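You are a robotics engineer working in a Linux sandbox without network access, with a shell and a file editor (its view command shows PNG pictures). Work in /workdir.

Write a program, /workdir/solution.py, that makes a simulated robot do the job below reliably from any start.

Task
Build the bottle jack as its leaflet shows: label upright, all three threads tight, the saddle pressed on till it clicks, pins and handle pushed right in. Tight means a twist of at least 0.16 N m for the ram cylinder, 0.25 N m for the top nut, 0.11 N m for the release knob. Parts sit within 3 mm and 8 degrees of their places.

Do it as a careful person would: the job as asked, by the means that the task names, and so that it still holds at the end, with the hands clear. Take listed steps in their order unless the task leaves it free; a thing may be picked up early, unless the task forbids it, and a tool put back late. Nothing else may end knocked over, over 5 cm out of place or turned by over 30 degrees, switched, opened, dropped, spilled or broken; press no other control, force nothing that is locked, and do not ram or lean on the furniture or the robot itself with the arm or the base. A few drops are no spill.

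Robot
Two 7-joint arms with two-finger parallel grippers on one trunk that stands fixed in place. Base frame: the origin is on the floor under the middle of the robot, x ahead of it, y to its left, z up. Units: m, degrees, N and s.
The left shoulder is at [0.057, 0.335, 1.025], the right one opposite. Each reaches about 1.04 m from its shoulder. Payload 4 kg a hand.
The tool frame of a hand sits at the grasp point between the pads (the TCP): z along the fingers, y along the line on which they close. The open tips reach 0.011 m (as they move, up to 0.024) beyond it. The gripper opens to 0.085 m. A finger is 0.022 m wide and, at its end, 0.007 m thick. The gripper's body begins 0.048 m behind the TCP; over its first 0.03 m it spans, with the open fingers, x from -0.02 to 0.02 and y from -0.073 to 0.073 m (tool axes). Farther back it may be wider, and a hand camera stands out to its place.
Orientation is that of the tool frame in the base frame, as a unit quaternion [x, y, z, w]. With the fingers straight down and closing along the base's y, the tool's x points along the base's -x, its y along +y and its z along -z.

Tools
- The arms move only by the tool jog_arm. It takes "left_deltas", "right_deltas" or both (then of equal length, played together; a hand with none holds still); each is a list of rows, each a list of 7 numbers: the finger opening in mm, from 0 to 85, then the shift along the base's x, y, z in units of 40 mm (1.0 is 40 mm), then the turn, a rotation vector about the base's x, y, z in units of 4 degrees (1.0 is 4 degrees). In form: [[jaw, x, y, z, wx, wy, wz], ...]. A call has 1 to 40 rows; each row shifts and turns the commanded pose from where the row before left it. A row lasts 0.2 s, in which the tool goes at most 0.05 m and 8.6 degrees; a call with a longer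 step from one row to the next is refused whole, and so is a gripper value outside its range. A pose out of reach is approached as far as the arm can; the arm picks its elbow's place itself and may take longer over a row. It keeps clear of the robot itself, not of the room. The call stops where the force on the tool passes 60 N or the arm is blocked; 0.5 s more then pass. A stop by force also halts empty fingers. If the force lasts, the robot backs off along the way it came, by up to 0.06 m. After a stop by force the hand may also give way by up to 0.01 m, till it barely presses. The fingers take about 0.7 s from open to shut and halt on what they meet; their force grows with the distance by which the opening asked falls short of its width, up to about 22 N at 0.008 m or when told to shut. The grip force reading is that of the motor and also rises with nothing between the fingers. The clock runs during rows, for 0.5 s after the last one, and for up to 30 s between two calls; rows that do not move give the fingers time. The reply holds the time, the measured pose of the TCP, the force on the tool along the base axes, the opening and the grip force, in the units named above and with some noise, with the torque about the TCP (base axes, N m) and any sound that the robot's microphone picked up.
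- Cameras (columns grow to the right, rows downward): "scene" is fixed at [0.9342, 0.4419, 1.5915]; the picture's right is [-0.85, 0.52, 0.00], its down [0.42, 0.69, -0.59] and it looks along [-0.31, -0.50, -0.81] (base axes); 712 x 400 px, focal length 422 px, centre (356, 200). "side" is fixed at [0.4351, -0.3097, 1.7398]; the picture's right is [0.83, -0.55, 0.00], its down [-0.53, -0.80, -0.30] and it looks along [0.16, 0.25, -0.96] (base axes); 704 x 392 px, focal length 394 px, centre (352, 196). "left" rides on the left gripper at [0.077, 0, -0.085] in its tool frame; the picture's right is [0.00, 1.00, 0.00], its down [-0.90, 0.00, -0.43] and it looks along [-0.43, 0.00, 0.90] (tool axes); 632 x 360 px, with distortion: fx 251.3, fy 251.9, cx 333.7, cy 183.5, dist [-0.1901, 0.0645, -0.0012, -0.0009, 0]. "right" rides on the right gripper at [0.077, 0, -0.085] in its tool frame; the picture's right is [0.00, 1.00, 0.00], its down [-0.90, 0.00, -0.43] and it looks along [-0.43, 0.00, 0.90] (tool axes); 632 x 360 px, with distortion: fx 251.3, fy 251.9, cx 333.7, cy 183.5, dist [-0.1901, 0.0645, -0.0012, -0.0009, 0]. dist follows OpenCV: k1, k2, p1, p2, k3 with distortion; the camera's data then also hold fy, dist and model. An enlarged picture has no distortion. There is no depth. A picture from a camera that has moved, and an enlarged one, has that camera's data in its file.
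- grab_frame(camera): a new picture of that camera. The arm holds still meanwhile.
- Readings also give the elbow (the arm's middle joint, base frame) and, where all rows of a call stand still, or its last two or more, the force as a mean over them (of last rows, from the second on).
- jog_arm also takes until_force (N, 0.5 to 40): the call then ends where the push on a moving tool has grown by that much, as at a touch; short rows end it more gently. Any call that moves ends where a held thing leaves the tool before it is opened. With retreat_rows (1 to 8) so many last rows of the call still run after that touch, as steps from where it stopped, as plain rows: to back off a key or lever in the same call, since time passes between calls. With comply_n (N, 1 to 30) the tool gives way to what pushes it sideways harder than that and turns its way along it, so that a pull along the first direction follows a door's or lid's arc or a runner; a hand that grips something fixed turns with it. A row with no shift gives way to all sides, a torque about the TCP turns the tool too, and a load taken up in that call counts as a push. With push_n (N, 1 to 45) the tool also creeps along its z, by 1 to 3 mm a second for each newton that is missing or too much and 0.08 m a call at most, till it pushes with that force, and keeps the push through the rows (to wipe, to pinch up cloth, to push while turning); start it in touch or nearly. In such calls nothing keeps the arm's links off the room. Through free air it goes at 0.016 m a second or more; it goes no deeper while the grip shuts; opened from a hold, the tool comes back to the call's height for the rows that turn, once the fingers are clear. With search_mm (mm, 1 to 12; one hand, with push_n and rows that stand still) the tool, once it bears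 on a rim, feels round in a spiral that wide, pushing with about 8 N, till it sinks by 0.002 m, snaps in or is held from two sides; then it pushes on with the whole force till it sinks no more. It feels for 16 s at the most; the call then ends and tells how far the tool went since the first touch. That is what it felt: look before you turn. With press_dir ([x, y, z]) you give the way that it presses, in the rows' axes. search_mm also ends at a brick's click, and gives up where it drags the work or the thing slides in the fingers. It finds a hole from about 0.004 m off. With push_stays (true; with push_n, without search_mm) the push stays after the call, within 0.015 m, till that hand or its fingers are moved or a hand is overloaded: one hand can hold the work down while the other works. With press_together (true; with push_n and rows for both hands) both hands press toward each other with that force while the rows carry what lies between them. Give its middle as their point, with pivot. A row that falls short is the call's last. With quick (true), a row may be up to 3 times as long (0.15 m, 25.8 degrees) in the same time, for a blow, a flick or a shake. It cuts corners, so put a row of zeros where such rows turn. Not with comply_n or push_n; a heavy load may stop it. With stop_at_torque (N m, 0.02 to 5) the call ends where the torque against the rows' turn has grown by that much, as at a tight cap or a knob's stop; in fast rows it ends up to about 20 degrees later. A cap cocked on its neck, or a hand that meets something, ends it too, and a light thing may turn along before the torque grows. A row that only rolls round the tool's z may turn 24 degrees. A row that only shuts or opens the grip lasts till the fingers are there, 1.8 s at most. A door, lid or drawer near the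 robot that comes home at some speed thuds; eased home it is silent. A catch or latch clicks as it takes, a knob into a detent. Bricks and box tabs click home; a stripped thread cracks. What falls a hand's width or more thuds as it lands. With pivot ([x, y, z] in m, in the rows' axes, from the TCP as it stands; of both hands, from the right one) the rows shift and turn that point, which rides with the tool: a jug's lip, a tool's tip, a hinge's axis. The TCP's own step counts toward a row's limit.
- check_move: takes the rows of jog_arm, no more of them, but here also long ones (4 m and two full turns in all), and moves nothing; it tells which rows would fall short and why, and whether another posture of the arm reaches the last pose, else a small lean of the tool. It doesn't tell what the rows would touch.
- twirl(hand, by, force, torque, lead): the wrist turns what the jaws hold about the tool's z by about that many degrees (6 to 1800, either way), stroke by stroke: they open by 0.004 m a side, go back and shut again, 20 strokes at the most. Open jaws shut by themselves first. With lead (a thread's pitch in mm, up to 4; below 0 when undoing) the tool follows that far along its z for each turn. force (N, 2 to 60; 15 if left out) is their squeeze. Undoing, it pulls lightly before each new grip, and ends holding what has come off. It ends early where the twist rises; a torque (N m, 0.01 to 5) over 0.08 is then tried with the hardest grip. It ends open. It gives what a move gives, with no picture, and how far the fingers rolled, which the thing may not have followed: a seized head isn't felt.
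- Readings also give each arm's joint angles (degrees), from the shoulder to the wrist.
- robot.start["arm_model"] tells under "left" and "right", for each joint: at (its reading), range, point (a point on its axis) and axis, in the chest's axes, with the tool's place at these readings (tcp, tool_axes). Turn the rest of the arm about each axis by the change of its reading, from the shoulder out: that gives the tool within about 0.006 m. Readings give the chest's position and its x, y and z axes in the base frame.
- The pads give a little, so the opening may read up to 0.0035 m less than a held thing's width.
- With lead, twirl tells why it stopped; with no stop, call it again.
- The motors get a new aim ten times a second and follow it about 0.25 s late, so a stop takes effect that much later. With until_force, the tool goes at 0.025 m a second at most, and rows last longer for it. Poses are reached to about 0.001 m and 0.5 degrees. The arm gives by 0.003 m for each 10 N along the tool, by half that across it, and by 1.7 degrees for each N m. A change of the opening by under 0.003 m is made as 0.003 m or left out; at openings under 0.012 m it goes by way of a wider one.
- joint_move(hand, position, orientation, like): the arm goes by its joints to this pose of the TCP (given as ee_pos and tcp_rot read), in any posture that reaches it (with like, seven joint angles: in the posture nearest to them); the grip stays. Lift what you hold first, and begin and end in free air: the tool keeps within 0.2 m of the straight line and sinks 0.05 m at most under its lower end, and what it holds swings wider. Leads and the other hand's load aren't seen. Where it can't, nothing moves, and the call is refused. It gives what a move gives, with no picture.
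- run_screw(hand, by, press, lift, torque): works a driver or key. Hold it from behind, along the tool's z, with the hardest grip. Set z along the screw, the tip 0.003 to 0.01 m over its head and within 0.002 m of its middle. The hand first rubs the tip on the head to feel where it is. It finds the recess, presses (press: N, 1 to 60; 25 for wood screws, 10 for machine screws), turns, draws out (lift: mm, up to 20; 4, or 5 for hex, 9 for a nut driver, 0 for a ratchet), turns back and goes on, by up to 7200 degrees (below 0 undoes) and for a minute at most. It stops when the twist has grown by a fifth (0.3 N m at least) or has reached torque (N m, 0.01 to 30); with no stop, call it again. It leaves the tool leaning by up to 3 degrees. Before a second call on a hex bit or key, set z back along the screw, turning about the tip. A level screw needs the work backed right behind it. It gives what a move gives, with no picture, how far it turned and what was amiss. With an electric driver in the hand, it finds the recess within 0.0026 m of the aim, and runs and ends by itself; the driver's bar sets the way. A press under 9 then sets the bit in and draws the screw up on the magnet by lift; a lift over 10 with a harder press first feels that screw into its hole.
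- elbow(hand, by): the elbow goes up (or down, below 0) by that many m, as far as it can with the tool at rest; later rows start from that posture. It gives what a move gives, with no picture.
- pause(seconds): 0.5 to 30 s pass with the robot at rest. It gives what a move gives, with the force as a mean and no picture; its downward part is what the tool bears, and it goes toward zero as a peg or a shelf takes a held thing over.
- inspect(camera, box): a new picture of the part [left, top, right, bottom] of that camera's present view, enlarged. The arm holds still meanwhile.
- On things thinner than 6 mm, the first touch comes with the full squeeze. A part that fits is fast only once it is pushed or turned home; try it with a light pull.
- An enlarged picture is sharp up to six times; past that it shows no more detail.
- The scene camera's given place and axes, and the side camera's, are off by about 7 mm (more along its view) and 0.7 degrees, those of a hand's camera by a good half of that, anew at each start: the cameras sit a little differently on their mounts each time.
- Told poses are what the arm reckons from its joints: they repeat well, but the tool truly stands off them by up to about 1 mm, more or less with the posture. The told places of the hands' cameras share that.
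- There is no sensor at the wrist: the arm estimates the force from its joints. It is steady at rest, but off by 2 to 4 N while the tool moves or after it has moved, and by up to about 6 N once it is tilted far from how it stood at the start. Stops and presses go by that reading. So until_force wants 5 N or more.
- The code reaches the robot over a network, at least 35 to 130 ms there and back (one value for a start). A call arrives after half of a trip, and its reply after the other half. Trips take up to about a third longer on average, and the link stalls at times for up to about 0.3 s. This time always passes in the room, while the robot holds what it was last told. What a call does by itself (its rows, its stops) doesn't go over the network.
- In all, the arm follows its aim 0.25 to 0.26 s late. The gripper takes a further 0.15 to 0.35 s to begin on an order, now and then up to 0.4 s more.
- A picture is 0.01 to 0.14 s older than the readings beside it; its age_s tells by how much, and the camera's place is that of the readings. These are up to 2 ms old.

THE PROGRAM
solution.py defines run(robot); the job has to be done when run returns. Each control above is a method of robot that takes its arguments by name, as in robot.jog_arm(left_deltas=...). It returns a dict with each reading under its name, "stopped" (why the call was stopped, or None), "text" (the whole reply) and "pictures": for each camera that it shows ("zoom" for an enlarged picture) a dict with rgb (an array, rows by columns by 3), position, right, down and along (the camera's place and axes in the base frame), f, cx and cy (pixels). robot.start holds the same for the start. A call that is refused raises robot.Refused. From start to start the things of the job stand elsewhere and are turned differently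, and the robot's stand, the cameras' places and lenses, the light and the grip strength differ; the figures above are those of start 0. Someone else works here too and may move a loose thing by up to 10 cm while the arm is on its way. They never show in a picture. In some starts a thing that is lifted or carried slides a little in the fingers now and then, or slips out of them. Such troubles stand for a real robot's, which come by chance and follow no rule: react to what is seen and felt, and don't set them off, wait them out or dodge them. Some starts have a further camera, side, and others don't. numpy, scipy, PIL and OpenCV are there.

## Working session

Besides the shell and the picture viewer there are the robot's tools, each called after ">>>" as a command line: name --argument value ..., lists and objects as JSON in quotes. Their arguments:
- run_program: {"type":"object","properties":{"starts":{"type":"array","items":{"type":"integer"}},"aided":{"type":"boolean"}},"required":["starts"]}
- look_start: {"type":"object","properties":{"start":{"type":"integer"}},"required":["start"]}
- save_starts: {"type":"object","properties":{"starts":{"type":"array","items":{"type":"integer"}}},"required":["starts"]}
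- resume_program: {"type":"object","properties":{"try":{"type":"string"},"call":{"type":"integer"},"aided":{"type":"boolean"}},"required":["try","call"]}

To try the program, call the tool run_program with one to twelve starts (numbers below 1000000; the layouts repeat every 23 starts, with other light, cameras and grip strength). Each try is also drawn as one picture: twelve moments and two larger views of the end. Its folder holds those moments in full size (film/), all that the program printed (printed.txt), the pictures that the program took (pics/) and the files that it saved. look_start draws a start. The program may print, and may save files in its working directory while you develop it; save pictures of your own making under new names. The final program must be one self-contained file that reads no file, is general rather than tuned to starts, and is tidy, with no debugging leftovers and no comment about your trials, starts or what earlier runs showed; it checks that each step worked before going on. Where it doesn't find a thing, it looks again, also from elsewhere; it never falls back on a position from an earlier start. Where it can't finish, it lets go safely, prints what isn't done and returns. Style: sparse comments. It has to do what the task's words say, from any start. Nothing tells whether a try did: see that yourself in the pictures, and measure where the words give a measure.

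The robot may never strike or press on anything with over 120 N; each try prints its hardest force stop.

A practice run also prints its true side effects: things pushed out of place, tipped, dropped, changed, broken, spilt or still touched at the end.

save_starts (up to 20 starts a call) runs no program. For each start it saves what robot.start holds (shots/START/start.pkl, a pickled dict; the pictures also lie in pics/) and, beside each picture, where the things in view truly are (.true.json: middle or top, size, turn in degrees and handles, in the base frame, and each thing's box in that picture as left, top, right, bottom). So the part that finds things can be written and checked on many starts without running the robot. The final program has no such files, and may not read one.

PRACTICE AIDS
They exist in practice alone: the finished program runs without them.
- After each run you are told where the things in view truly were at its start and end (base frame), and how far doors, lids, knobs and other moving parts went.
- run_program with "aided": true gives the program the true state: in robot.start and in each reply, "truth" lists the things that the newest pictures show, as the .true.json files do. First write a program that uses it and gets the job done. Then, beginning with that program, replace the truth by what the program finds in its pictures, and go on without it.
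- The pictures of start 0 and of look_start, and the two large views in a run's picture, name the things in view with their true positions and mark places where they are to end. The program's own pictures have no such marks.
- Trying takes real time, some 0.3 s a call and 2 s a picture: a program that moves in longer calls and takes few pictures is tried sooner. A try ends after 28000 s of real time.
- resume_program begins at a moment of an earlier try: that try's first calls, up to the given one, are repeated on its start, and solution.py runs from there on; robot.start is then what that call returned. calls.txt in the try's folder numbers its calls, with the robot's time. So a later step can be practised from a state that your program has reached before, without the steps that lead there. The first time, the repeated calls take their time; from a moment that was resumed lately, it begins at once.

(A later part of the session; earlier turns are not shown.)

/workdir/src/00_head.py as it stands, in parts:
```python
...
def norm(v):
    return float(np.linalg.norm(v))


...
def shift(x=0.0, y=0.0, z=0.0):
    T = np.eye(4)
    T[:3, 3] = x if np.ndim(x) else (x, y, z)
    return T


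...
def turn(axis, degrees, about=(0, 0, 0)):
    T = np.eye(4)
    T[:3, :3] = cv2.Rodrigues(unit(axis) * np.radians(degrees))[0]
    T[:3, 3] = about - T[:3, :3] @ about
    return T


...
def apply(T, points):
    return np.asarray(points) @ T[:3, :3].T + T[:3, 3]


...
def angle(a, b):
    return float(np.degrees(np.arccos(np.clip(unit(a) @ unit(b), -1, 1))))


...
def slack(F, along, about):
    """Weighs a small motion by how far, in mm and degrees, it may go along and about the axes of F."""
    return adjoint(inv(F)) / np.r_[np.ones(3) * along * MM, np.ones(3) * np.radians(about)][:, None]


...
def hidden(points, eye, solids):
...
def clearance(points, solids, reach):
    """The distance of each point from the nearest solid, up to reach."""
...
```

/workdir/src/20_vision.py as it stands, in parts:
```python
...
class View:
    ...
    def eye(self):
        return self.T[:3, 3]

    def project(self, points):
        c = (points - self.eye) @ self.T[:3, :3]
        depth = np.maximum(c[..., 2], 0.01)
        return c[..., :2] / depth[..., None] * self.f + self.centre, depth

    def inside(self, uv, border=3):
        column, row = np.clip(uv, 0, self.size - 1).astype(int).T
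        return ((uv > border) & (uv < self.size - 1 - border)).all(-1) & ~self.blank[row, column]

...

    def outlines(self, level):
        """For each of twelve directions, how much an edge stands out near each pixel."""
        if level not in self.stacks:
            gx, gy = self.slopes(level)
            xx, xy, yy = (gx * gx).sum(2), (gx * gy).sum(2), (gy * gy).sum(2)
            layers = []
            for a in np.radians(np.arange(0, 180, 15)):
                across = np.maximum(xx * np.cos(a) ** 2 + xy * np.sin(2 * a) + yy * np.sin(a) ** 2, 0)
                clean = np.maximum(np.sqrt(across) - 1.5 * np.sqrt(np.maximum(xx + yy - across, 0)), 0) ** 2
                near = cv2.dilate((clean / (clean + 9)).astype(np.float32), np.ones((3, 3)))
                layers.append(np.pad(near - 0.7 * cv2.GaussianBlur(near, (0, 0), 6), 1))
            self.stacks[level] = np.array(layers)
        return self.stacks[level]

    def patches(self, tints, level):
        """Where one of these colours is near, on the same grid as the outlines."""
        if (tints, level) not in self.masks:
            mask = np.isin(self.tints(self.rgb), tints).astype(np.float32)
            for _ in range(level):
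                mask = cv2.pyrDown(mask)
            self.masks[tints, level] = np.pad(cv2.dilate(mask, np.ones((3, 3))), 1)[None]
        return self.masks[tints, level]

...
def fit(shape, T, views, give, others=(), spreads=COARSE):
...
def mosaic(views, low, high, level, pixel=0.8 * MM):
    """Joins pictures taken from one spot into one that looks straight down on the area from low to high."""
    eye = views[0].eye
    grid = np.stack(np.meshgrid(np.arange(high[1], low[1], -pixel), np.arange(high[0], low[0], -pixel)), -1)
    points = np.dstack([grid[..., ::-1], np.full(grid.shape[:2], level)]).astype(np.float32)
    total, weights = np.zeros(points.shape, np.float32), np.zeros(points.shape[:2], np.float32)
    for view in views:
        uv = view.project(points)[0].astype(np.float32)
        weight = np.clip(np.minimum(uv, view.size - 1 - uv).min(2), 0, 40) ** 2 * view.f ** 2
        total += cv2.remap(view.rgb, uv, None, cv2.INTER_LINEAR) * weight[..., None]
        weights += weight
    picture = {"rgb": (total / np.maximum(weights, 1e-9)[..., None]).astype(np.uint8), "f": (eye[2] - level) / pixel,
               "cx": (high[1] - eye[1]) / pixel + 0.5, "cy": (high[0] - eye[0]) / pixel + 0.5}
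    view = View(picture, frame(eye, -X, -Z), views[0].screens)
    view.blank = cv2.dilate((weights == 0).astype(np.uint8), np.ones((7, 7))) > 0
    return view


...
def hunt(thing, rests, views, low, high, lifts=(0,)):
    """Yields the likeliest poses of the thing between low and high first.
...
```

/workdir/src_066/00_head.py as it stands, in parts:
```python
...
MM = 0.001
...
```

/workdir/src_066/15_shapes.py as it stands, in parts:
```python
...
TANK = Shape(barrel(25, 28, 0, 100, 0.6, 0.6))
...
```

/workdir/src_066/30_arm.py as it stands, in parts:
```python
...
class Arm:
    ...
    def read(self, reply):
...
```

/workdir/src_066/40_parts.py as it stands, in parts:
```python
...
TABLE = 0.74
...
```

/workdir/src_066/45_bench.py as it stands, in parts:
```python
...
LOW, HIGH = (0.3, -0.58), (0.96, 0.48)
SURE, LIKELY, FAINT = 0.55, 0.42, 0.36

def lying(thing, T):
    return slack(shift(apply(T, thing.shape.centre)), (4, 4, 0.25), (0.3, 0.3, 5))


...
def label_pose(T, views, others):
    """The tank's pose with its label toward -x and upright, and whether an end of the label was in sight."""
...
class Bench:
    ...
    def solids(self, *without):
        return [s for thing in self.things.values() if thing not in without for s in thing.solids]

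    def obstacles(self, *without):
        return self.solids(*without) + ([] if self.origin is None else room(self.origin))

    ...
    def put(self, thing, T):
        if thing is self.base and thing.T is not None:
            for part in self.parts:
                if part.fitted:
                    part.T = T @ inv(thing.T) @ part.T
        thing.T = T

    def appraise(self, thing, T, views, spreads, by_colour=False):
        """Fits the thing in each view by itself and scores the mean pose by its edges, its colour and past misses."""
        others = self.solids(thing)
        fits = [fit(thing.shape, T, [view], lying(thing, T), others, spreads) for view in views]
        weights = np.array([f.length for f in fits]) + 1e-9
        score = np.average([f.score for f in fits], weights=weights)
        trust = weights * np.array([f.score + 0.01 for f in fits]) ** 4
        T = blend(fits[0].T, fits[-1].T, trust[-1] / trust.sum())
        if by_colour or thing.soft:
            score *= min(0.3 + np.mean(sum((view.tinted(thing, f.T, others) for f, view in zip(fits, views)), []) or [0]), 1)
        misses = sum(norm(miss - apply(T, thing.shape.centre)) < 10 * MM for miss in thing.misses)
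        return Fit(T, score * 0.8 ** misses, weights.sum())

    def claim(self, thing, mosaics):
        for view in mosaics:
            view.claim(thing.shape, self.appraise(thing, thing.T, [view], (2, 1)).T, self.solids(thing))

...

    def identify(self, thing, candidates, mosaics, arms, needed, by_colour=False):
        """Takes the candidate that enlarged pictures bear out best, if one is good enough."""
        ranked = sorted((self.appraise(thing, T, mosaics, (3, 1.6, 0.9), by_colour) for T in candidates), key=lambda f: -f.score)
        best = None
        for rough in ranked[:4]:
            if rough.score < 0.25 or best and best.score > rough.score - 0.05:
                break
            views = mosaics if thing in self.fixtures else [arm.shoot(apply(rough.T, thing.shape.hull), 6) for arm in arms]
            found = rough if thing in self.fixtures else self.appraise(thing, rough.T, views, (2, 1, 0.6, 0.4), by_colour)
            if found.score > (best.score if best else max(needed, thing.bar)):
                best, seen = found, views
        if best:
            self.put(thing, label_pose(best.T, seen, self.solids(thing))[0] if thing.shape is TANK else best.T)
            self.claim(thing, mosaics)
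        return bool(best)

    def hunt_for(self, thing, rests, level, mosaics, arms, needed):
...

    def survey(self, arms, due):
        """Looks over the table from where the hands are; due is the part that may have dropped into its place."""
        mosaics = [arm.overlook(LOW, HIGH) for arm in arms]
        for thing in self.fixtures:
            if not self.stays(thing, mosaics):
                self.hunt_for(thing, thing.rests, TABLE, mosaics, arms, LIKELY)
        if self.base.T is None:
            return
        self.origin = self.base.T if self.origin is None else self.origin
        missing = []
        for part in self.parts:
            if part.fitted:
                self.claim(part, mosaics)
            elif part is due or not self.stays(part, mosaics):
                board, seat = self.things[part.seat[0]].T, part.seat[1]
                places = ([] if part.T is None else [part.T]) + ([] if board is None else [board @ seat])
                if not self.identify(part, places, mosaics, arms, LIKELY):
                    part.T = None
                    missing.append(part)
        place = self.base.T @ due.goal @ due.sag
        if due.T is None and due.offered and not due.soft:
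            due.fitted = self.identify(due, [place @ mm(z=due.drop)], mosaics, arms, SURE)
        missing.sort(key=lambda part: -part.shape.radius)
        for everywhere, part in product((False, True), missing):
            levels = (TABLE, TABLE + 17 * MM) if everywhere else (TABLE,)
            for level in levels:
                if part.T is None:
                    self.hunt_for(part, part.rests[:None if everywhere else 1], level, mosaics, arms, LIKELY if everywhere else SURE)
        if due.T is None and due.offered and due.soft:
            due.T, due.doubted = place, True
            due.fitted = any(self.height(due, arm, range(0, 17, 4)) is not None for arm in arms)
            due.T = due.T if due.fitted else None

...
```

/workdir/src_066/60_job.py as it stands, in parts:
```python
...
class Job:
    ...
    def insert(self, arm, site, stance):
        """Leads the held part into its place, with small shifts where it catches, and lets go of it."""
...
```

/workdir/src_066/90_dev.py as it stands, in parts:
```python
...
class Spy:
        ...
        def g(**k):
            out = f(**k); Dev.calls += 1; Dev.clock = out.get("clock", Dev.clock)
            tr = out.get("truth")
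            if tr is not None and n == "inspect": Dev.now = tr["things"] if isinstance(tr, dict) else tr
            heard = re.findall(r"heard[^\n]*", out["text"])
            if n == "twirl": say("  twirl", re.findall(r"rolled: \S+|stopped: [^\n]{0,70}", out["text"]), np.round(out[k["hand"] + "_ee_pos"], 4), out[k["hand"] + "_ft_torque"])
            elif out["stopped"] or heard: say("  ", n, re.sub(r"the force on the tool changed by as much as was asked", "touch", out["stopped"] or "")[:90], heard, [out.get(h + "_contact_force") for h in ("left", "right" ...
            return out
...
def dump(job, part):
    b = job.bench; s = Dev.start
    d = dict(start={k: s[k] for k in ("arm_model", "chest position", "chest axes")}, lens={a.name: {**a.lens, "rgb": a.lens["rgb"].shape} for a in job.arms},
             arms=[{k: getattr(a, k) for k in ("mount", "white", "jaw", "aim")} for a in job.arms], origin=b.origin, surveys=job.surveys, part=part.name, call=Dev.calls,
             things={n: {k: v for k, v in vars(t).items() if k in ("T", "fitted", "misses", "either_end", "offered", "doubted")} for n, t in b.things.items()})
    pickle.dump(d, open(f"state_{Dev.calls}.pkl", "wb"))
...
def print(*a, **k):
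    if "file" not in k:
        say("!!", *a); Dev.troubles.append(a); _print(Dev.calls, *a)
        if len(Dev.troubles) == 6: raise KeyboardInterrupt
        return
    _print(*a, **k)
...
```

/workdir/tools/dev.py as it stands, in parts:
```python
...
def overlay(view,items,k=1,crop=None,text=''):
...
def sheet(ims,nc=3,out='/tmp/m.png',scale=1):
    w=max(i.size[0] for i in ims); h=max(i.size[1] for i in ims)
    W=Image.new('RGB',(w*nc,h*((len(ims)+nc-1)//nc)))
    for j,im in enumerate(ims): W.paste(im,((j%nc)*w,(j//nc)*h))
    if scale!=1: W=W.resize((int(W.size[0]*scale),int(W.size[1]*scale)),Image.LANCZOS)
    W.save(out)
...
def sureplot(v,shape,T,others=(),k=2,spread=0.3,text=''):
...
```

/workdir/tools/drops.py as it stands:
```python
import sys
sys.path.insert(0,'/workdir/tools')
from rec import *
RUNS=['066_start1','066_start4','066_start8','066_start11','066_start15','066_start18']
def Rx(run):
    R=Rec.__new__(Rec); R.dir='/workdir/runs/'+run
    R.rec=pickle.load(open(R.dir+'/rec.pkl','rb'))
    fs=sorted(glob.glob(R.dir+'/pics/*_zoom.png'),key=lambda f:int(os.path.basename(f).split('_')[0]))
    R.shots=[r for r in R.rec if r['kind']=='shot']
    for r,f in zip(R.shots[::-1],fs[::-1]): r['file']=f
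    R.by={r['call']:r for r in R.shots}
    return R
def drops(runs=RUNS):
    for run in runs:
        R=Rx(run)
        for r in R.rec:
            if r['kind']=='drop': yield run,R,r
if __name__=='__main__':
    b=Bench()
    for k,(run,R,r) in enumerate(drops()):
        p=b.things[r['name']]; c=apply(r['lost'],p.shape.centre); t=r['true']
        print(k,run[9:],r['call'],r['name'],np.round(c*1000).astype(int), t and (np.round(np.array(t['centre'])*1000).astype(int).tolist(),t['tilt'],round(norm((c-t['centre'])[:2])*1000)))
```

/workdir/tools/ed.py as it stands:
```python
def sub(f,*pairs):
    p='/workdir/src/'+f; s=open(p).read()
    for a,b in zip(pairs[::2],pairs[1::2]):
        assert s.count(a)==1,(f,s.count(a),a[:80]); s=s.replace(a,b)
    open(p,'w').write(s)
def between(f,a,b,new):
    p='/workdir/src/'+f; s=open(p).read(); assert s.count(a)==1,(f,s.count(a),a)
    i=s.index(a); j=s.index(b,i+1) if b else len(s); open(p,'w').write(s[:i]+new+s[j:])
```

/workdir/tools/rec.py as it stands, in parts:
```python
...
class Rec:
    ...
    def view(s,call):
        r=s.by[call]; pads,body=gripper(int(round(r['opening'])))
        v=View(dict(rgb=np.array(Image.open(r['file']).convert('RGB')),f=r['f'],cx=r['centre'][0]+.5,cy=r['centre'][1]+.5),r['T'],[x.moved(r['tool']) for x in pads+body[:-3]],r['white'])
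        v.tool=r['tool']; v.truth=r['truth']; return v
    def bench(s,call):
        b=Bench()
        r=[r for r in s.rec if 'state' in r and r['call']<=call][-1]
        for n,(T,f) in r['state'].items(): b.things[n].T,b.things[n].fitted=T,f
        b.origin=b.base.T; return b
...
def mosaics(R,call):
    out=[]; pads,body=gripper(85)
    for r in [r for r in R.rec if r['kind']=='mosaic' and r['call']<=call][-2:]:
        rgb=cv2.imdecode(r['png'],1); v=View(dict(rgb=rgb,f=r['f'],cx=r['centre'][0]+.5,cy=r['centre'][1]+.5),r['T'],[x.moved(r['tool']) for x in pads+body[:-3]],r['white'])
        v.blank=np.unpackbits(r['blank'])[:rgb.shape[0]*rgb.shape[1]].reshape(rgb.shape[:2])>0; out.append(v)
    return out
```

```bash
cd /workdir && export OMP_NUM_THREADS=1 OPENBLAS_NUM_THREADS=1 && python3 - <<'E'
import sys
sys.path.insert(0,'tools')
from ed import *
sub('45_bench.py','''def lying(thing, T):
    return slack(shift(apply(T, thing.shape.centre)), (4, 4, 0.25), (0.3, 0.3, 5))
''','''def lying(thing, T, askew=False):
    return slack(shift(apply(T, thing.shape.centre)), *(((4, 4, 3), 6) if askew else ((4, 4, 0.25), (0.3, 0.3, 5))))
''','''    def appraise(self, thing, T, views, spreads, by_colour=False):
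        """Fits the thing in each view by itself and scores the mean pose by its edges, its colour and past misses."""
        others = self.solids(thing)
''','''    def gap(self, thing, T):
        """How far the thing at T is from touching anything."""
        hull = apply(T, thing.shape.hull)
        return min(clearance(hull, self.solids(thing), 0.02).min(), hull[:, 2].min() - TABLE)

    def appraise(self, thing, T, views, spreads, by_colour=False, askew=False):
        """Fits the thing in each view by itself and scores the mean pose by its edges, its colour and past misses."""
        others = self.solids(thing)
        if askew:
            T = fit(thing.shape, T, views, lying(thing, T, True), others, spreads[:3]).T
''','''        misses = sum(''','''        if askew:
            score *= np.clip(1.2 - abs(self.gap(thing, T)) / (15 * MM), 0, 1)
        misses = sum(''')
between('45_bench.py','    def identify(','    def survey(','''    def identify(self, thing, candidates, mosaics, arms, needed, by_colour=False, askew=False):
        """Takes the candidate that enlarged pictures bear out best, if one is good enough, and gives its score."""
        ranked = sorted((self.appraise(thing, T, mosaics, (3, 1.6, 0.9), by_colour, askew) for T in candidates), key=lambda f: -f.score)
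        best = None
        for rough in ranked[:4]:
            if rough.score < 0.25 or best and best.score > rough.score - 0.05:
                break
            views = mosaics if thing in self.fixtures else [arm.shoot(apply(rough.T, thing.shape.hull), 6) for arm in arms]
            found = rough if thing in self.fixtures else self.appraise(thing, rough.T, views, (2, 1, 0.6, 0.4), by_colour, askew)
            if found.score > (best.score if best else max(needed, thing.bar)):
                best, seen = found, views
        if not best:
            return 0
        self.put(thing, label_pose(best.T, seen, self.solids(thing))[0] if thing.shape is TANK else best.T)
        thing.askew = askew
        self.claim(thing, mosaics)
        return best.score

    def resting(self, thing, rests, level, mosaics):
        """Candidates for a thing that lies on a top at that level."""
        found = list(islice(hunt(thing, [(shift(z=level) @ T, span) for T, span in rests], mosaics, LOW, HIGH), 40))
        if thing in self.fixtures:
            return [T @ turn(Z, a, thing.shape.centre) for T in found[:3] for a in (0, 180)]
        return [T for T in found if abs(self.level(apply(T, thing.shape.centre)) - level) < 3 * MM and self.gap(thing, T) > -5 * MM][:8]

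    def leaning(self, part, near, level, mosaics):
        """Candidates for a part that is propped on something, near a point and up to 40 mm over that level."""
        leans = [(shift(z=level + 20 * MM) @ T, span) for T, span in part.leans]
        found = hunt(part, leans, mosaics, near[:2] - 0.085, near[:2] + 0.085, np.arange(-20, 21, 5) * MM)
        return list(islice((T for T in found if -6 * MM < self.gap(part, T) < 5 * MM), 16))

    def search(self, part, mosaics, arms):
        """Looks for a part in every way that it can lie."""
        resting = [T for level in (TABLE, TABLE + 17 * MM) for T in self.resting(part, part.rests, level, mosaics)]
        leaning = [] if part.last is None else self.leaning(part, part.last, TABLE, mosaics)
        score = self.identify(part, resting, mosaics, arms, LIKELY, True)
        self.identify(part, leaning, mosaics, arms, max(score, LIKELY) + 0.04, True, True)

''')
sub('45_bench.py','''                self.hunt_for(thing, thing.rests, TABLE, mosaics, arms, LIKELY)
''','''                self.identify(thing, self.resting(thing, thing.rests, TABLE, mosaics), mosaics, arms, LIKELY, True)
''','''        for everywhere, part in product((False, True), missing):
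            levels = (TABLE, TABLE + 17 * MM) if everywhere else (TABLE,)
            for level in levels:
                if part.T is None:
                    self.hunt_for(part, part.rests[:None if everywhere else 1], level, mosaics, arms, LIKELY if everywhere else SURE)
''','''        for part in missing:
            if part.last is None:
                self.identify(part, self.resting(part, part.rests[:1], TABLE, mosaics), mosaics, arms, SURE, True)
        for part in missing:
            if part.T is None:
                self.search(part, mosaics, arms)
''')
E
cat > tools/droptest.py <<'E'
import sys,time
sys.path.insert(0,'/workdir/tools')
from drops import *
class FakeArm:
    def __init__(s,R,call,k):
        name=('left','right')[k]; s.R=R
        s.calls=[c for c in range(call-18,call+3) if c in R.by and R.by[c]['arm']==name]
        s.views={}
    def shoot(s,pts,border=8):
        best=None
        for c in s.calls:
            if c not in s.views: s.views[c]=s.R.view(c)
            v=s.views[c]; ins=v.inside(v.project(pts)[0]).mean(); key=(round(ins,1),v.f)
            if best is None or key>best[0]: best=(key,v)
        return best[1]
def setup(k,D):
    run,R,r=D[k]
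    b=R.bench(r['call']); p=b.things[r['name']]; mos=mosaics(R,r['call'])
    for t in b.things.values():
        if t.T is not None and t is not p: b.claim(t,mos)
    p.last=apply(r['lost'],p.shape.centre); arms=[FakeArm(R,r['call'],j) for j in (0,1)]
    for a,m in zip(arms,mos): a.white=m.white
    return b,p,mos,arms
if __name__=='__main__':
    D=list(drops()); os.makedirs('/tmp/dt',exist_ok=True)
    for k in map(int,sys.argv[1:]):
        run,R,r=D[k]
        if not r['true']: continue
        b,p,mos,arms=setup(k,D); c=np.array(r['true']['centre']); t0=time.time(); sc=[]
        idf=b.identify
        def identify(thing,*a,**kw):
            s=idf(thing,*a,**kw); sc.append(f"{s:.2f}"+(f"@{norm(p.centre-c)*1000:.0f}" if s else '')); return s
        b.identify=identify
        board,seat=b.things[p.seat[0]].T,p.seat[1]
        if not b.identify(p,[board@seat],mos,arms,LIKELY): b.search(p,mos,arms)
        print(k,p.name,f'{time.time()-t0:.0f}s',*sc,'NONE' if p.T is None else f"e{np.round((p.centre-c)*1000,1)} t{angle(p.T[:3,2],Z):.0f} gap {b.gap(p,p.T)*1000:.1f}",'true',r['true']['tilt'],flush=True)
        pickle.dump((p.T,p.askew),open(f'/tmp/dt/{k}.pkl','wb'))
E
python3 tools/droptest.py $(seq 0 2 73) > /tmp/o1 2>&1 & python3 tools/droptest.py $(seq 1 2 73) > /tmp/o2 2>&1; wait; cat /tmp/o1 /tmp/o2 | sort -n
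```

```text
Still running in the background as job /tmp/bash_jobs.1000/1f00f779999d (pid 13820).
```

```bash
cat /tmp/bash_jobs.1000/1f00f779999d/stdout /tmp/bash_jobs.1000/1f00f779999d/stderr
```

```text
0 wiper ring 2s 0.00 0.53@8 0.73@2 e[ 0.6  0.6 -1.4] t24 gap -1.7 true 28
1 plunger pin 6s 0.00 0.61@2 0.00 e[ 1.  -1.2 -1.2] t85 gap -0.6 true 128
2 post pin 7s 0.00 0.66@80 0.00 e[ -1.8 -79.6   3.8] t85 gap -0.6 true 90
3 top nut 15s 0.00 0.55@1 0.00 e[ 0.7 -0.3  0. ] t0 gap -0.0 true 0
4 saddle 0s 0.63@1 e[ 1.  -0.7  0.1] t0 gap -8.0 true 0
5 handle 21s 0.00 0.47@15 0.73@2 e[-0.   0.8  1.8] t97 gap 1.9 true 15
6 plunger 0s 0.53@1 e[ 0.8 -0.4 -0.1] t0 gap -6.2 true 0
7 release knob 10s 0.00 0.43@458 0.00 e[-125.7  440.1    4.5] t0 gap -0.0 true 60
8 O-ring 2s 0.00 0.51@8 0.67@2 e[ 0.9 -0.8 -0.9] t13 gap -1.3 true 15
9 lever 70s 0.00 0.71@1 0.00 e[ 1.  -0.1 -0.3] t0 gap -0.0 true 0
10 ram 20s 0.00 0.55@1 0.00 e[-0.1 -0.6  0.5] t0 gap -0.0 true 0
11 oil tank 14s 0.00 0.70@1 0.00 e[ 0.2 -0.6  1. ] t90 gap 0.1 true 90
12 release knob 9s 0.00 0.61@2 0.00 e[-1.8  0.2  0.6] t90 gap 0.0 true 90
13 plunger 0s 0.61@2 e[-1.9 -0.1 -0.2] t0 gap -6.2 true 0
14 top nut 15s 0.00 0.00 0.61@2 e[-1.2 -0.5  1. ] t0 gap 0.7 true 0
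15 post pin 6s 0.00 0.53@1 0.00 e[-1.3 -0.1 -0.2] t84 gap -0.0 true 165
16 plunger pin 6s 0.00 0.00 0.62@2 e[-1.7 -0.1 -0.2] t117 gap -0.3 true 37
17 saddle 10s 0.00 0.69@2 0.00 e[-0.8 -1.3 -1. ] t0 gap -0.6 true 0
18 wiper ring 2s 0.00 0.58@1 0.00 e[-1.1  0.4  0.1] t0 gap -0.0 true 180
19 lever 72s 0.00 0.60@2 0.00 e[-1.4 -0.7 -1.3] t0 gap -1.0 true 0
20 O-ring 2s 0.00 0.49@10 0.82@2 e[-1.4 -0.6  0.5] t23 gap -0.3 true 23
21 handle 21s 0.00 0.00 0.78@2 e[-1.8 -0.1 -0.2] t94 gap 0.2 true 13
22 ram 20s 0.00 0.55@2 0.00 e[-0.9 -1.7 -0.5] t0 gap -0.9 true 0
23 oil tank 14s 0.00 0.69@1 0.00 e[-1.4 -0.5  0. ] t90 gap 0.1 true 90
24 plunger pin 6s 0.00 0.00 0.61@110 e[92.1 52.9 27.5] t87 gap -1.5 true 150
25 release knob 10s 0.00 0.44@3 0.00 e[-2.5  0.8  0.6] t90 gap 0.0 true 90
26 plunger 0s 0.58@1 e[-0.9  0.3 -0.1] t0 gap -6.2 true 0
27 wiper ring 2s 0.00 0.85@2 0.00 e[-1.6  0.4 -0.9] t0 gap -1.0 true 180
28 post pin 6s 0.00 0.62@2 0.00 e[-1.7  0.5 -0.2] t84 gap -0.0 true 30
29 saddle 9s 0.00 0.56@3 0.00 e[-2.5  0.6  0.5] t40 gap 0.0 true 39
30 top nut 15s 0.00 0.00 0.57@2 e[-1.5  0.3  0.5] t18 gap -0.2 true 18
31 lever 72s 0.00 0.72@1 0.00 e[-1.1  0.2 -0.3] t0 gap -0.1 true 0
32 handle 20s 0.00 0.00 0.75@1 e[-0.7  0.1 -0.5] t82 gap -1.4 true 28
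33 O-ring 0s 0.59@1 e[-1.2 -0.1  0.4] t0 gap -0.1 true 10
34 oil tank 14s 0.00 0.00 0.68@1 e[-1.2 -0.   0.7] t77 gap 0.0 true 77
35 ram cylinder 13s 0.00 0.63@2 0.00 e[-2.3  0.1 -0.1] t90 gap -0.0 true 90
36 ram 19s 0.00 0.61@372 0.00 e[ 259.3 -266.1   -5.5] t180 gap -0.0 true 0
37 post pin 7s 0.00 0.68@1 0.00 e[-0.1 -0.7 -1.2] t85 gap -0.8 true 13
38 plunger pin 7s 0.00 0.65@96 0.00 e[40.7 86.7 -7.2] t84 gap -0.8 true 16
39 saddle 10s 0.00 0.63@1 0.00 e[-0.4  0.1  0.5] t40 gap 0.0 true 39
40 handle 20s 0.00 0.72@2 0.76@2 e[-0.2 -0.5 -1.4] t90 gap -0.7 true 167
41 O-ring 2s 0.00 0.00 0.76@1 e[-0.3 -0.5  0.1] t34 gap -0.3 true 34
42 release knob 9s 0.00 0.60@1 0.00 e[-0.3  0.6  0.6] t90 gap -0.0 true 90
43 plunger 32s 0.00 0.60@1 0.00 e[ 0.  -0.3 -1. ] t0 gap -0.7 true 0
44 wiper ring 2s 0.00 0.00 0.78@2 e[-1.3  0.2 -1.1] t24 gap -1.8 true 24
45 top nut 15s 0.00 0.61@0 0.00 e[-0.2  0.3  0. ] t0 gap -0.0 true 0
46 lever 0s 0.55@1 e[-0.1  1.2 -0.4] t0 gap -0.0 true 0
47 oil tank 14s 0.00 0.75@1 0.00 e[ 0.   0.5 -1. ] t0 gap -0.9 true 0
48 ram cylinder 14s 0.00 0.54@2 0.00 e[-1.8  0.5 -0.1] t90 gap -0.3 true 90
49 ram 20s 0.00 0.61@1 0.00 e[ 0.   1.1 -0.5] t0 gap -1.0 true 0
50 post pin 6s 0.00 0.61@2 0.00 e[ 1.  -1.6 -0.2] t84 gap 0.0 true 109
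51 O-ring 0s 0.81@1 e[ 0.8 -0.7  0.3] t0 gap -0.0 true 0
52 lever 68s 0.00 0.73@2 0.00 e[ 0.9 -1.6 -0.3] t0 gap -1.7 true 0
53 wiper ring 2s 0.00 0.50@8 0.78@2 e[ 0.9 -0.7  1.3] t27 gap 0.5 true 28
54 release knob 10s 0.00 0.63@1 0.00 e[ 0.5 -0.8  0.5] t180 gap -0.0 true 180
55 plunger pin 7s 0.00 0.55@2 0.00 e[ 1.3 -1.4 -1.2] t85 gap -0.7 true 16
56 saddle 9s 0.00 0.60@1 0.00 e[ 1.  -0.8  0. ] t180 gap 0.0 true 180
57 top nut 16s 0.00 0.63@2 0.00 e[ 1.9 -0.9  0. ] t0 gap -0.1 true 0
63 wiper ring 2s 0.00 0.72@2 0.00 e[-1.1 -0.9 -0.9] t0 gap -1.0 true 180
64 lever 70s 0.00 0.00 0.00 NONE true 90
65 release knob 10s 0.00 0.56@1 0.00 e[-0.1 -1.   0.5] t180 gap -0.0 true 180
66 top nut 17s 0.00 0.52@1 0.00 e[-0.2 -0.2 -1. ] t0 gap -1.1 true 0
67 handle 20s 0.00 0.00 0.00 NONE true 13
68 plunger pin 7s 0.00 0.61@2 0.00 e[-1.  -1.9 -1.2] t85 gap -1.8 true 8
69 O-ring 0s 0.67@2 e[-1.5 -0.6 -0.9] t0 gap -0.1 true 2
70 post pin 6s 0.00 0.63@80 0.00 e[ 34.1 -70.3  16.8] t84 gap -1.8 true 119
71 plunger 32s 0.00 0.49@3 0.00 e[-0.9 -2.9 -1. ] t0 gap -0.7 true 0
72 oil tank 13s 0.00 0.00 0.00 NONE true 90
73 ram 21s 0.00 0.52@259 0.00 e[ 215.1 -137.5   44.5] t180 gap -0.0 true 90
```

```bash
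cd /workdir && export OMP_NUM_THREADS=1 OPENBLAS_NUM_THREADS=1 && cat > /tmp/c.py <<'E'
import sys,time
sys.path.insert(0,'/workdir/tools')
from drops import *
D=list(drops()); ims=[]
for k in map(int,sys.argv[1:]):
    run,R,r=D[k]
    b=R.bench(r['call']); p=b.things[r['name']]; mos=mosaics(R,r['call']); c=np.array(r['true']['centre'])
    print(k,[t.name for t in b.things.values() if t.T is None])
    for v in mos:
        uv,d=v.project(c); h=max(80,p.shape.radius*1.3/0.0008); box=[int(x) for x in (uv[0]-h,uv[1]-h,uv[0]+h,uv[1]+h)]
        im=Image.fromarray(v.rgb).crop(box).resize((320,320),Image.BICUBIC); ImageDraw.Draw(im).text((3,3),f"{k}",fill=(255,255,0)); ims.append(im)
sheet(ims,4)
E
python3 /tmp/c.py 7 14 24 64 67 73
```

```text
7 ['release knob', 'top nut', 'wiper ring', 'saddle', 'plunger', 'post pin', 'plunger pin', 'handle']
14 ['release knob', 'top nut', 'plunger']
24 ['plunger pin']
64 ['wiper ring', 'lever']
67 ['release knob', 'top nut', 'wiper ring', 'lever', 'handle']
73 ['release knob', 'O-ring', 'ram cylinder', 'oil tank', 'ram', 'top nut', 'wiper ring', 'plunger', 'lever', 'post pin', 'plunger pin', 'handle']
```

View /tmp/m.png

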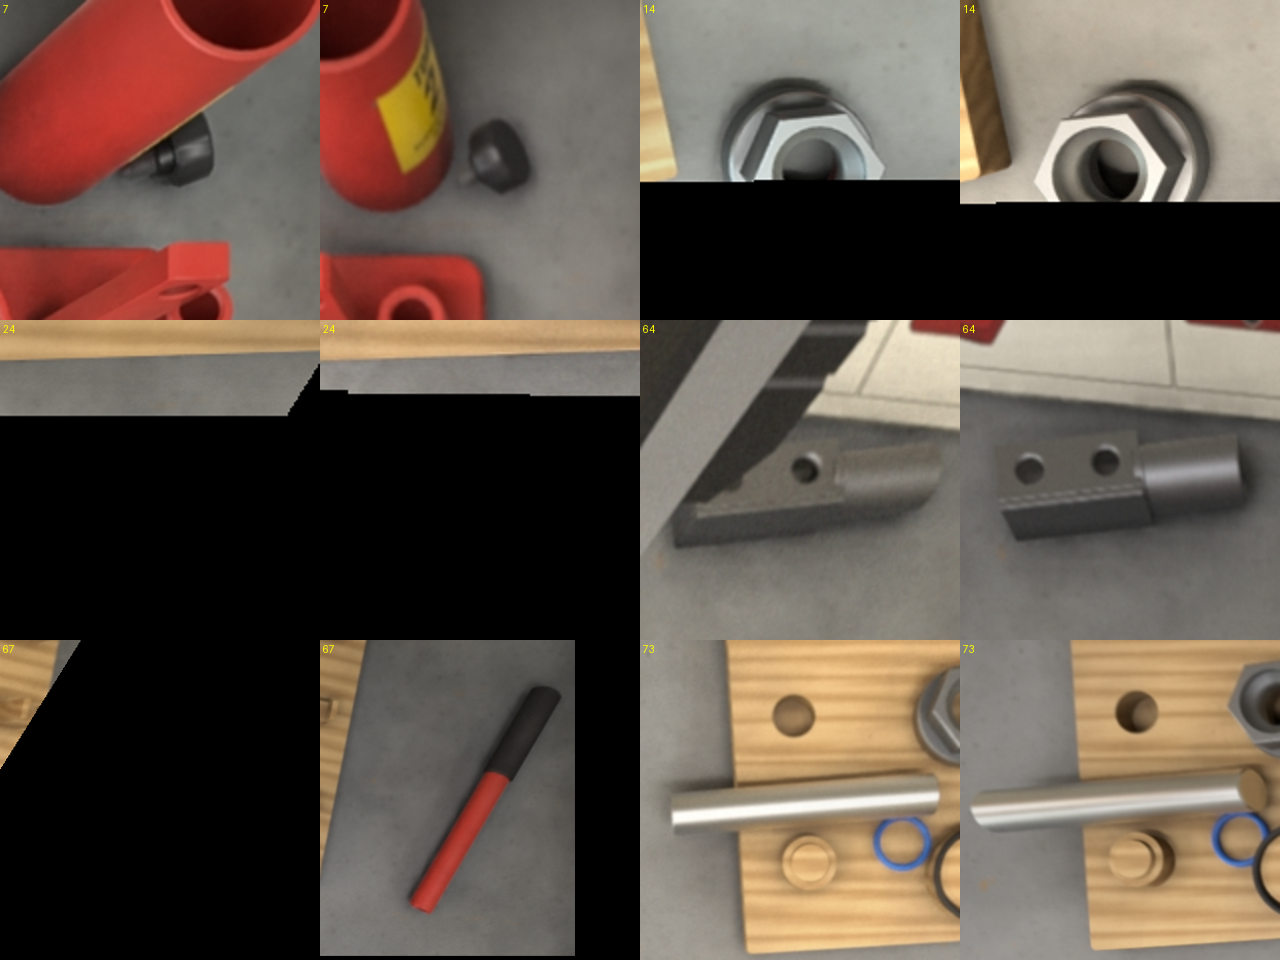

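```bash
cd /workdir && export OMP_NUM_THREADS=1 OPENBLAS_NUM_THREADS=1 && cat > /tmp/e.py <<'E'
import sys,time
sys.path.insert(0,'/workdir/tools')
from droptest import *
D=list(drops()); ims=[]
k=36; b,p,mos,arms=setup(k,D); c=np.array(D[k][2]['true']['centre'])
T=b.things['seal board'].T@p.seat[1]; print(apply(T,p.shape.centre)-c, b.appraise(p,T,mos,(3,1.6,.9)))
for a in arms:
    v=a.shoot(apply(T,p.shape.hull)); ims.append(overlay(v,[(p.shape,T)]))
print(b.appraise(p,T,[a.shoot(apply(T,p.shape.hull)) for a in arms],(2,1,.6,.4)).score)
k=73; b,p,mos,arms=setup(k,D); c=np.array(D[k][2]['true']['centre'])
found=list(islice(hunt(p,[(shift(z=TABLE+0.017)@T,s) for T,s in p.rests],mos,LOW,HIGH),40))
print(' '.join(f"[{np.round(apply(T,p.shape.centre)*1000).astype(int)} t{angle(T[:3,2],Z):.0f}]" for T in found))
sheet(ims,2)
E
python3 /tmp/e.py
```

```text
[-0.001 -0.     0.001] Fit(T=array([[ 0.994,  0.112,  0.005,  0.573],
       [-0.112,  0.994, -0.002,  0.277],
       [-0.006,  0.002,  1.   ,  0.746],
       [ 0.   ,  0.   ,  0.   ,  1.   ]]), score=np.float64(0.5997990204330478), length=np.float64(0.24278502892257786))
0.388557874606765
[[607 142 769] t90] [[605 142 769] t90] [[809  13 832] t180] [[809  13 832] t0] [[622 150 769] t90] [[595 147 769] t90] [[703 322 769] t90] [[619 150 769] t90] [[437  87 769] t90] [[703 320 769] t90] [[581 150 769] t90] [[ 794 -134  769] t90] [[583 150 769] t90] [[439 126 769] t90] [[437  54 769] t90] [[437 135 769] t90] [[ 794 -131  769] t90] [[612 128 769] t90] [[610 109 769] t90] [[437  73 769] t90] [[610 157 769] t90] [[593 140 769] t90] [[600 147 769] t90] [[ 574 -268  769] t90] [[847  85 769] t90] [[607  85 769] t90] [[610 126 769] t90] [[617 140 769] t90] [[ 833 -100  769] t90] [[787  27 832] t180] [[ 830 -102  769] t90] [[612 111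 769] t90] [[ 878 -110  769] t90] [[859 -21 769] t90] [[818 -95 769] t90] [[588  85 769] t90] [[847  82 769] t90] [[ 670 -335  769] t90] [[ 593 -275  769] t90] [[ 670 -321  769] t90]
```

View /tmp/m.png

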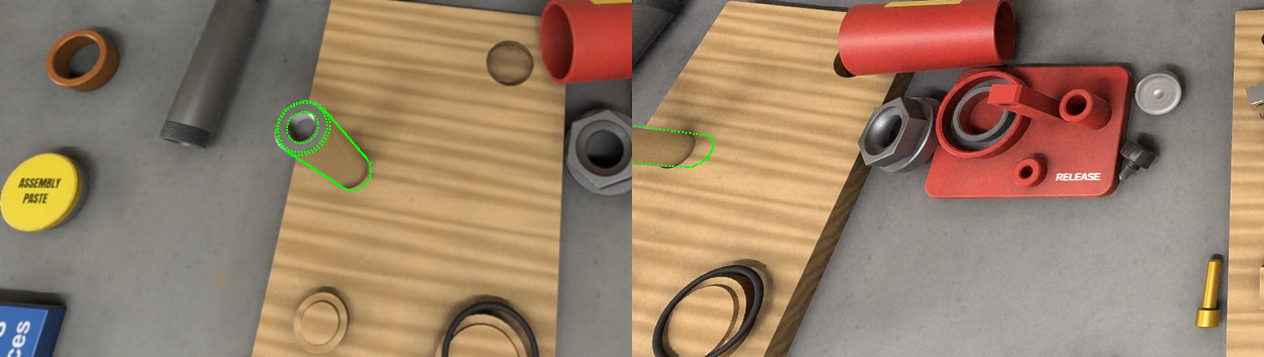

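```bash
cd /workdir && export OMP_NUM_THREADS=1 OPENBLAS_NUM_THREADS=1 && python3 - <<'E'
import sys
sys.path.insert(0,'tools')
from ed import *
sub('45_bench.py','''        """How far the thing at T is from touching anything."""
        hull = apply(T, thing.shape.hull)
        return min(clearance(hull, self.solids(thing), 0.02).min(), hull[:, 2].min() - TABLE)
''','''        """How far the thing at T is from touching anything; well below zero where something else is."""
        hull, centre = apply(T, thing.shape.hull), apply(T, thing.shape.centre)
        twins = [other for other in self.parts if other is not thing and other.shape is thing.shape and other.T is not None]
        return min(clearance(hull, self.obstacles(thing), 0.02).min(), hull[:, 2].min() - TABLE,
                   *(2 * norm(other.centre - centre) - 0.025 for other in twins))
''')
sub('20_vision.py','''            self.stacks[level] = np.array(layers)
''','''            self.stacks[level] = np.where(self.unseen(level), np.float32(0.15), layers)
''','''            self.masks[tints, level] = np.pad(cv2.dilate(mask, np.ones((3, 3))), 1)[None]
''','''            self.masks[tints, level] = np.maximum(np.pad(cv2.dilate(mask, np.ones((3, 3))), 1), self.unseen(level))[None]
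''','''    def outlines(self, level):''','''    def unseen(self, level):
        return np.pad(self.blank[::2 ** level, ::2 ** level], 1, constant_values=True)

    def outlines(self, level):''','''    view.blank = cv2.dilate((weights == 0).astype(np.uint8), np.ones((7, 7))) > 0
''','''    screened = hidden(points.reshape(-1, 3), eye, view.screens).reshape(weights.shape)
    view.blank = cv2.dilate((screened | (weights == 0)).astype(np.uint8), np.ones((11, 11))) > 0
''')
s=open('tools/rec.py').read()
s=s.replace('''>0; out.append(v)''','''>0
        H,W=rgb.shape[:2]; G=np.stack([*np.meshgrid(np.arange(W),np.arange(H))],-1).reshape(-1,2); P=apply(v.T,np.c_[(G-v.centre)/v.f,np.ones(len(G))]*(v.eye[2]-TABLE))
        v.blank=cv2.dilate((cv2.dilate(hidden(P,v.eye,v.screens).reshape(H,W).astype(np.uint8),np.ones((7,7)))|v.blank).astype(np.uint8),np.ones((5,5)))>0; out.append(v)''')
open('tools/rec.py','w').write(s)
E
cat > /tmp/e.py <<'E'
import sys,time
sys.path.insert(0,'/workdir/tools')
from droptest import *
D=list(drops()); ims=[]
k=73; t0=time.time(); b,p,mos,arms=setup(k,D); c=np.array(D[k][2]['true']['centre']); print(time.time()-t0)
T=next(hunt(p,[(shift(z=TABLE+0.017)@T,s) for T,s in p.rests],mos,LOW,HIGH))
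print(apply(T,p.shape.centre),b.level(apply(T,p.shape.centre)),b.gap(p,T))
f=b.appraise(p,T,mos,(3,1.6,.9),True); vs=[a.shoot(apply(T,p.shape.hull)) for a in arms]; g=b.appraise(p,f.T,vs,(2,1,.6,.4),True); print(f.score,g.score)
sheet([sureplot(v,p.shape,g.T,k=1,spread=.4) for v in vs],2)
E
python3 /tmp/e.py; python3 tools/droptest.py 2 7 14 24 38 > /tmp/o1 2>&1 & python3 tools/droptest.py 67 70 73 36 > /tmp/o2 2>&1; wait; cat /tmp/o1 /tmp/o2 | sort -n
```

```text
2.1419928073883057
[0.607 0.142 0.769] 0.7581101280877298 -0.0010373780478702913
0.3869953987885212 0.3455480537968358
2 post pin 7s 0.00 0.66@80 0.00 e[ -1.8 -79.6   3.8] t85 gap -0.6 true 90
7 release knob 10s 0.00 0.43@458 0.00 e[-125.7  440.1    4.5] t0 gap -0.0 true 60
14 top nut 15s 0.00 0.61@2 0.00 e[-1.4 -0.5  0. ] t0 gap -0.0 true 0
24 plunger pin 6s 0.00 0.00 0.00 NONE true 150
36 ram 21s 0.00 0.00 0.00 NONE true 0
38 plunger pin 7s 0.00 0.65@96 0.00 e[40.7 86.7 -7.2] t84 gap -0.8 true 16
67 handle 20s 0.00 0.75@2 0.00 e[ 0.5 -1.6 -0.7] t89 gap -0.1 true 13
70 post pin 7s 0.00 0.63@80 0.00 e[ 34.1 -70.3  16.8] t84 gap -1.8 true 119
73 ram 21s 0.00 0.53@1 0.00 e[-0.4 -0.3 -1.2] t90 gap -1.0 true 90
```

View /tmp/m.png

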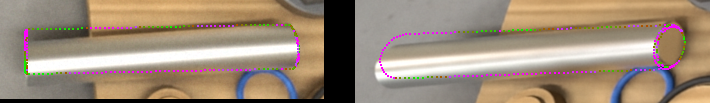

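```bash
cd /workdir && cat tools/replan.py tools/fake.py tools/fk.sh; ls runs/066_start1 | head -20
```

```text
import sys; sys.path.insert(0,'tools')
from fake import *
def load(run,call):
    d=pickle.load(open(f'runs/{run}/state_{call}.pkl','rb')); R=Fake(0); R.start.update(d['start']); job=R.job=Job(R); R.width=0
    job.bench.origin=d['origin']
    for n,v in d['things'].items(): vars(job.bench.things[n]).update(v)
    for a,v in zip(job.arms,d['arms']):
        vars(a).update(v); P,s=a.linkage.postures([a.aim]); a.q=P[s.argmin(),0]; a.T=a.aim; R.set(a,a.T,a.q)
    return R,job,job.bench.things[d['part']]
if __name__=='__main__':
    np.set_printoptions(suppress=True,linewidth=200)
    R,job,part=load(sys.argv[1],int(sys.argv[2])); m=job.plan(part); arm=m.pick.arm
    Bench.spot=lambda *a:None; R.width=m.pick.hold.width
    jm=R.joint_move
    def j(hand,position,orientation,like):
        if hand==arm.name: print(np.round(like),np.round(position,3),np.round(Rotation.from_quat(orientation).as_matrix()[:,2],2),np.round(Rotation.from_quat(orientation).as_matrix()[:,0],2))
        return jm(hand,position,orientation,like)
    R.joint_move=j; job.take(part,m.start,m.pick); print('taken',arm.q.round(),pos(arm.T).round(3)); job.travel(arm,m.place.postures[:,-1],m.place.look); print(arm.linkage.range.T)
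import os,sys,json,time,traceback; sys.path.insert(0,'tools')
from dev import *
exec(open('tools/truthmap.py').read())
class Fake:
    class Refused(Exception): pass
    def __init__(s,k):
        s.start=pickle.load(open(f'shots/{k}/start.pkl','rb')); s.r=dict(s.start); s.r['text']=''; s.time=0; s.calls=0
    def set(s,a,T,q,text=''):
        n=a.name; s.r.update({f'{n}_ee_pos':pos(T),f'{n}_tcp_rot':Rotation.from_matrix(T[:3,:3]).as_quat(),f'{n}_joint angles':q,'text':text,'stopped':None}); s.calls+=1; return s.r
    def arm(s,n): return s.job.arms[n=='right']
    def jog_arm(s,left_deltas=None,right_deltas=None,until_force=None,**k):
        a=s.arm('left' if left_deltas else 'right'); T=a.aim.copy(); q=a.q; rows=left_deltas or right_deltas; assert len(rows)<=40
        for r in rows:
            assert norm(r[1:4])*.04<=.05 and norm(r[4:])*4<=8.6
            p=pos(T)+np.array(r[1:4])*.04; T=from_twist(np.r_[0,0,0,np.radians(np.array(r[4:])*4)])@T; T[:3,3]=p
            for _ in range(4):
                (t,),(P,),(A,)=a.linkage.forward(q); J=np.r_[np.cross(A,pos(t)-P).T,0.15*A.T]
                q=q+np.degrees(J.T@np.linalg.solve(J@J.T+1e-4*np.eye(6),np.r_[pos(T)-pos(t),0.15*rotvec(T[:3,:3]@t[:3,:3].T)]))
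            if a.linkage.reach(T)>0.733: print('   !reach',round(a.linkage.reach(T),3))
        if (np.abs(q)>np.abs(a.linkage.range).max(1)).any(): print('   !limit',q.round())
        s.time+=0.5+0.2*len(rows); jaw=rows[-1][0]
        s.r[f'{a.name}_opening']=(jaw if jaw else s.width)*MM
        return s.set(a,T,q,'heard: snap')
    def joint_move(s,hand,position,orientation,like):
        a=s.arm(hand); T=shift(position); T[:3,:3]=Rotation.from_quat(orientation).as_matrix(); s.time+=1+np.abs(like-a.q).max()/20
        return s.set(a,T,np.array(like))
    def twirl(s,hand,**k):
        a=s.arm(hand); return s.set(a,a.T,a.q,'fingers rolled: 500 torque asked for')
def go(k):
    R=Fake(k); job=R.job=Job(R); b=job.bench; R.width=0
    tr=list({(t['name'],tuple(t['centre'])):t for f in glob.glob(f'shots/{k}/pics/*.true.json') for t in json.load(open(f))['things']}.values())
    TP=true_poses(tr,b.things)
    if 'base' not in TP: TP['base']=shift(*{0:(0.689,-0.04),1:(0.589,-0.09),2:(0.589,0.01),3:(0.589,0.01)}.get(k,(0.639,-0.04)),0.74)@mm(10,34)
    def survey(self,arms,due):
        if self.origin is None:
            for n,T in TP.items(): self.things[n].T=T
            self.origin=self.base.T; c=self.things['ram cylinder']; c.lay=c.T is not None and abs(c.T[2,2])<.5
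    def height(self,part,arms,around):
        P=self.base.T@part.goal; part.T=frame(pos(P),part.T[:3,1],P[:3,2]); return 0.
    Bench.survey=survey; Job.prepare=lambda s:[a.move(mm(z=1120-a.T[2,3]/MM)@a.aim,30) for a in s.arms]; Bench.spot=lambda *a:None; Bench.spot_base=lambda *a:None; Bench.spot_load=lambda *a:True
    Bench.spot_place=lambda self,arm:self.base.T@arm.load.goal; Bench.height=height
    Arm.calibrate=lambda s:True; Arm.shoot=lambda *a:None; Arm.shoot_load=lambda a,way:(a.move(shift(way)@a.aim,8),a.move(shift(-way)@a.aim,8)); Job.settle_tank=lambda s,p:[s.travel(a,a.linkage.easiest(T),T) for a in s.arms for h in [unit(X-0.6*a.side*Y)] for T in [upright(p.centre+0.16*(Z-h),h)@turn(Y,-25)]]
    out=[]; plan,approach=Job.plan,Job.approach
    def tl(T): return round(angle(T[:3,2],-Z))
    def p(self,part):
        t=time.time(); m=plan(self,part)
        out.append(f"{part.name.split()[-1][:4]}{'' if m.end.target is not None else '>'} {m.pick.arm.name[0]}{tl(m.pick.tool)}/{tl(m.place.tool)} {m.total:.1f}"+(f"[{time.time()-t:.0f}s]" if time.time()-t>2 else '')); return m
    def ap(self,st): R.width=st.hold.width; approach(self,st)
    class J(Job): plan=p; approach=ap
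    job.__class__=J
    ins=Job.insert
    def insert(self,arm,site,stance):
        part=arm.load
        if part.shape is CYLINDER and not (os.environ.get('FLIP') and part.either_end and b.things['ram cylinder'].lay):
            g=arm.glide
            def glide(legs,touch=10):
                if len(legs)==5: legs=[(mm(z=4.5)@T,s) for T,s in legs]
                return g(legs,touch)
            arm.glide=glide; ins(self,arm,site,stance); del arm.glide
        else: ins(self,arm,site,stance)
    J.insert=insert
    t=time.time(); job.run(); print(k,f'cpu {time.time()-t:.0f}s robot {R.time:.0f}s calls {R.calls} drag',((pos(b.base.T)-pos(b.origin))*1000).round()[:2],'|'.join(out),flush=True)
if __name__=='__main__':
    for k in map(int,sys.argv[1:]): go(k)
export OMP_NUM_THREADS=1 OPENBLAS_NUM_THREADS=1
(timeout 560 python3 tools/fake.py $1 > /tmp/f1 2>&1 &  timeout 560 python3 tools/fake.py $2 >/tmp/f2 2>&1; wait); cat /tmp/f1 /tmp/f2 | grep -v "^Not done\|^   *[~^]" | uniq -c | cut -c6-${3:-330}
calls.txt
film
film.png
log.txt
pics
printed.txt
rec.pkl
solution.py
state_119.pkl
state_14.pkl
state_171.pkl
state_223.pkl
state_282.pkl
state_328.pkl
state_387.pkl
state_442.pkl
state_501.pkl
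state_553.pkl
state_600.pkl
state_660.pkl
```

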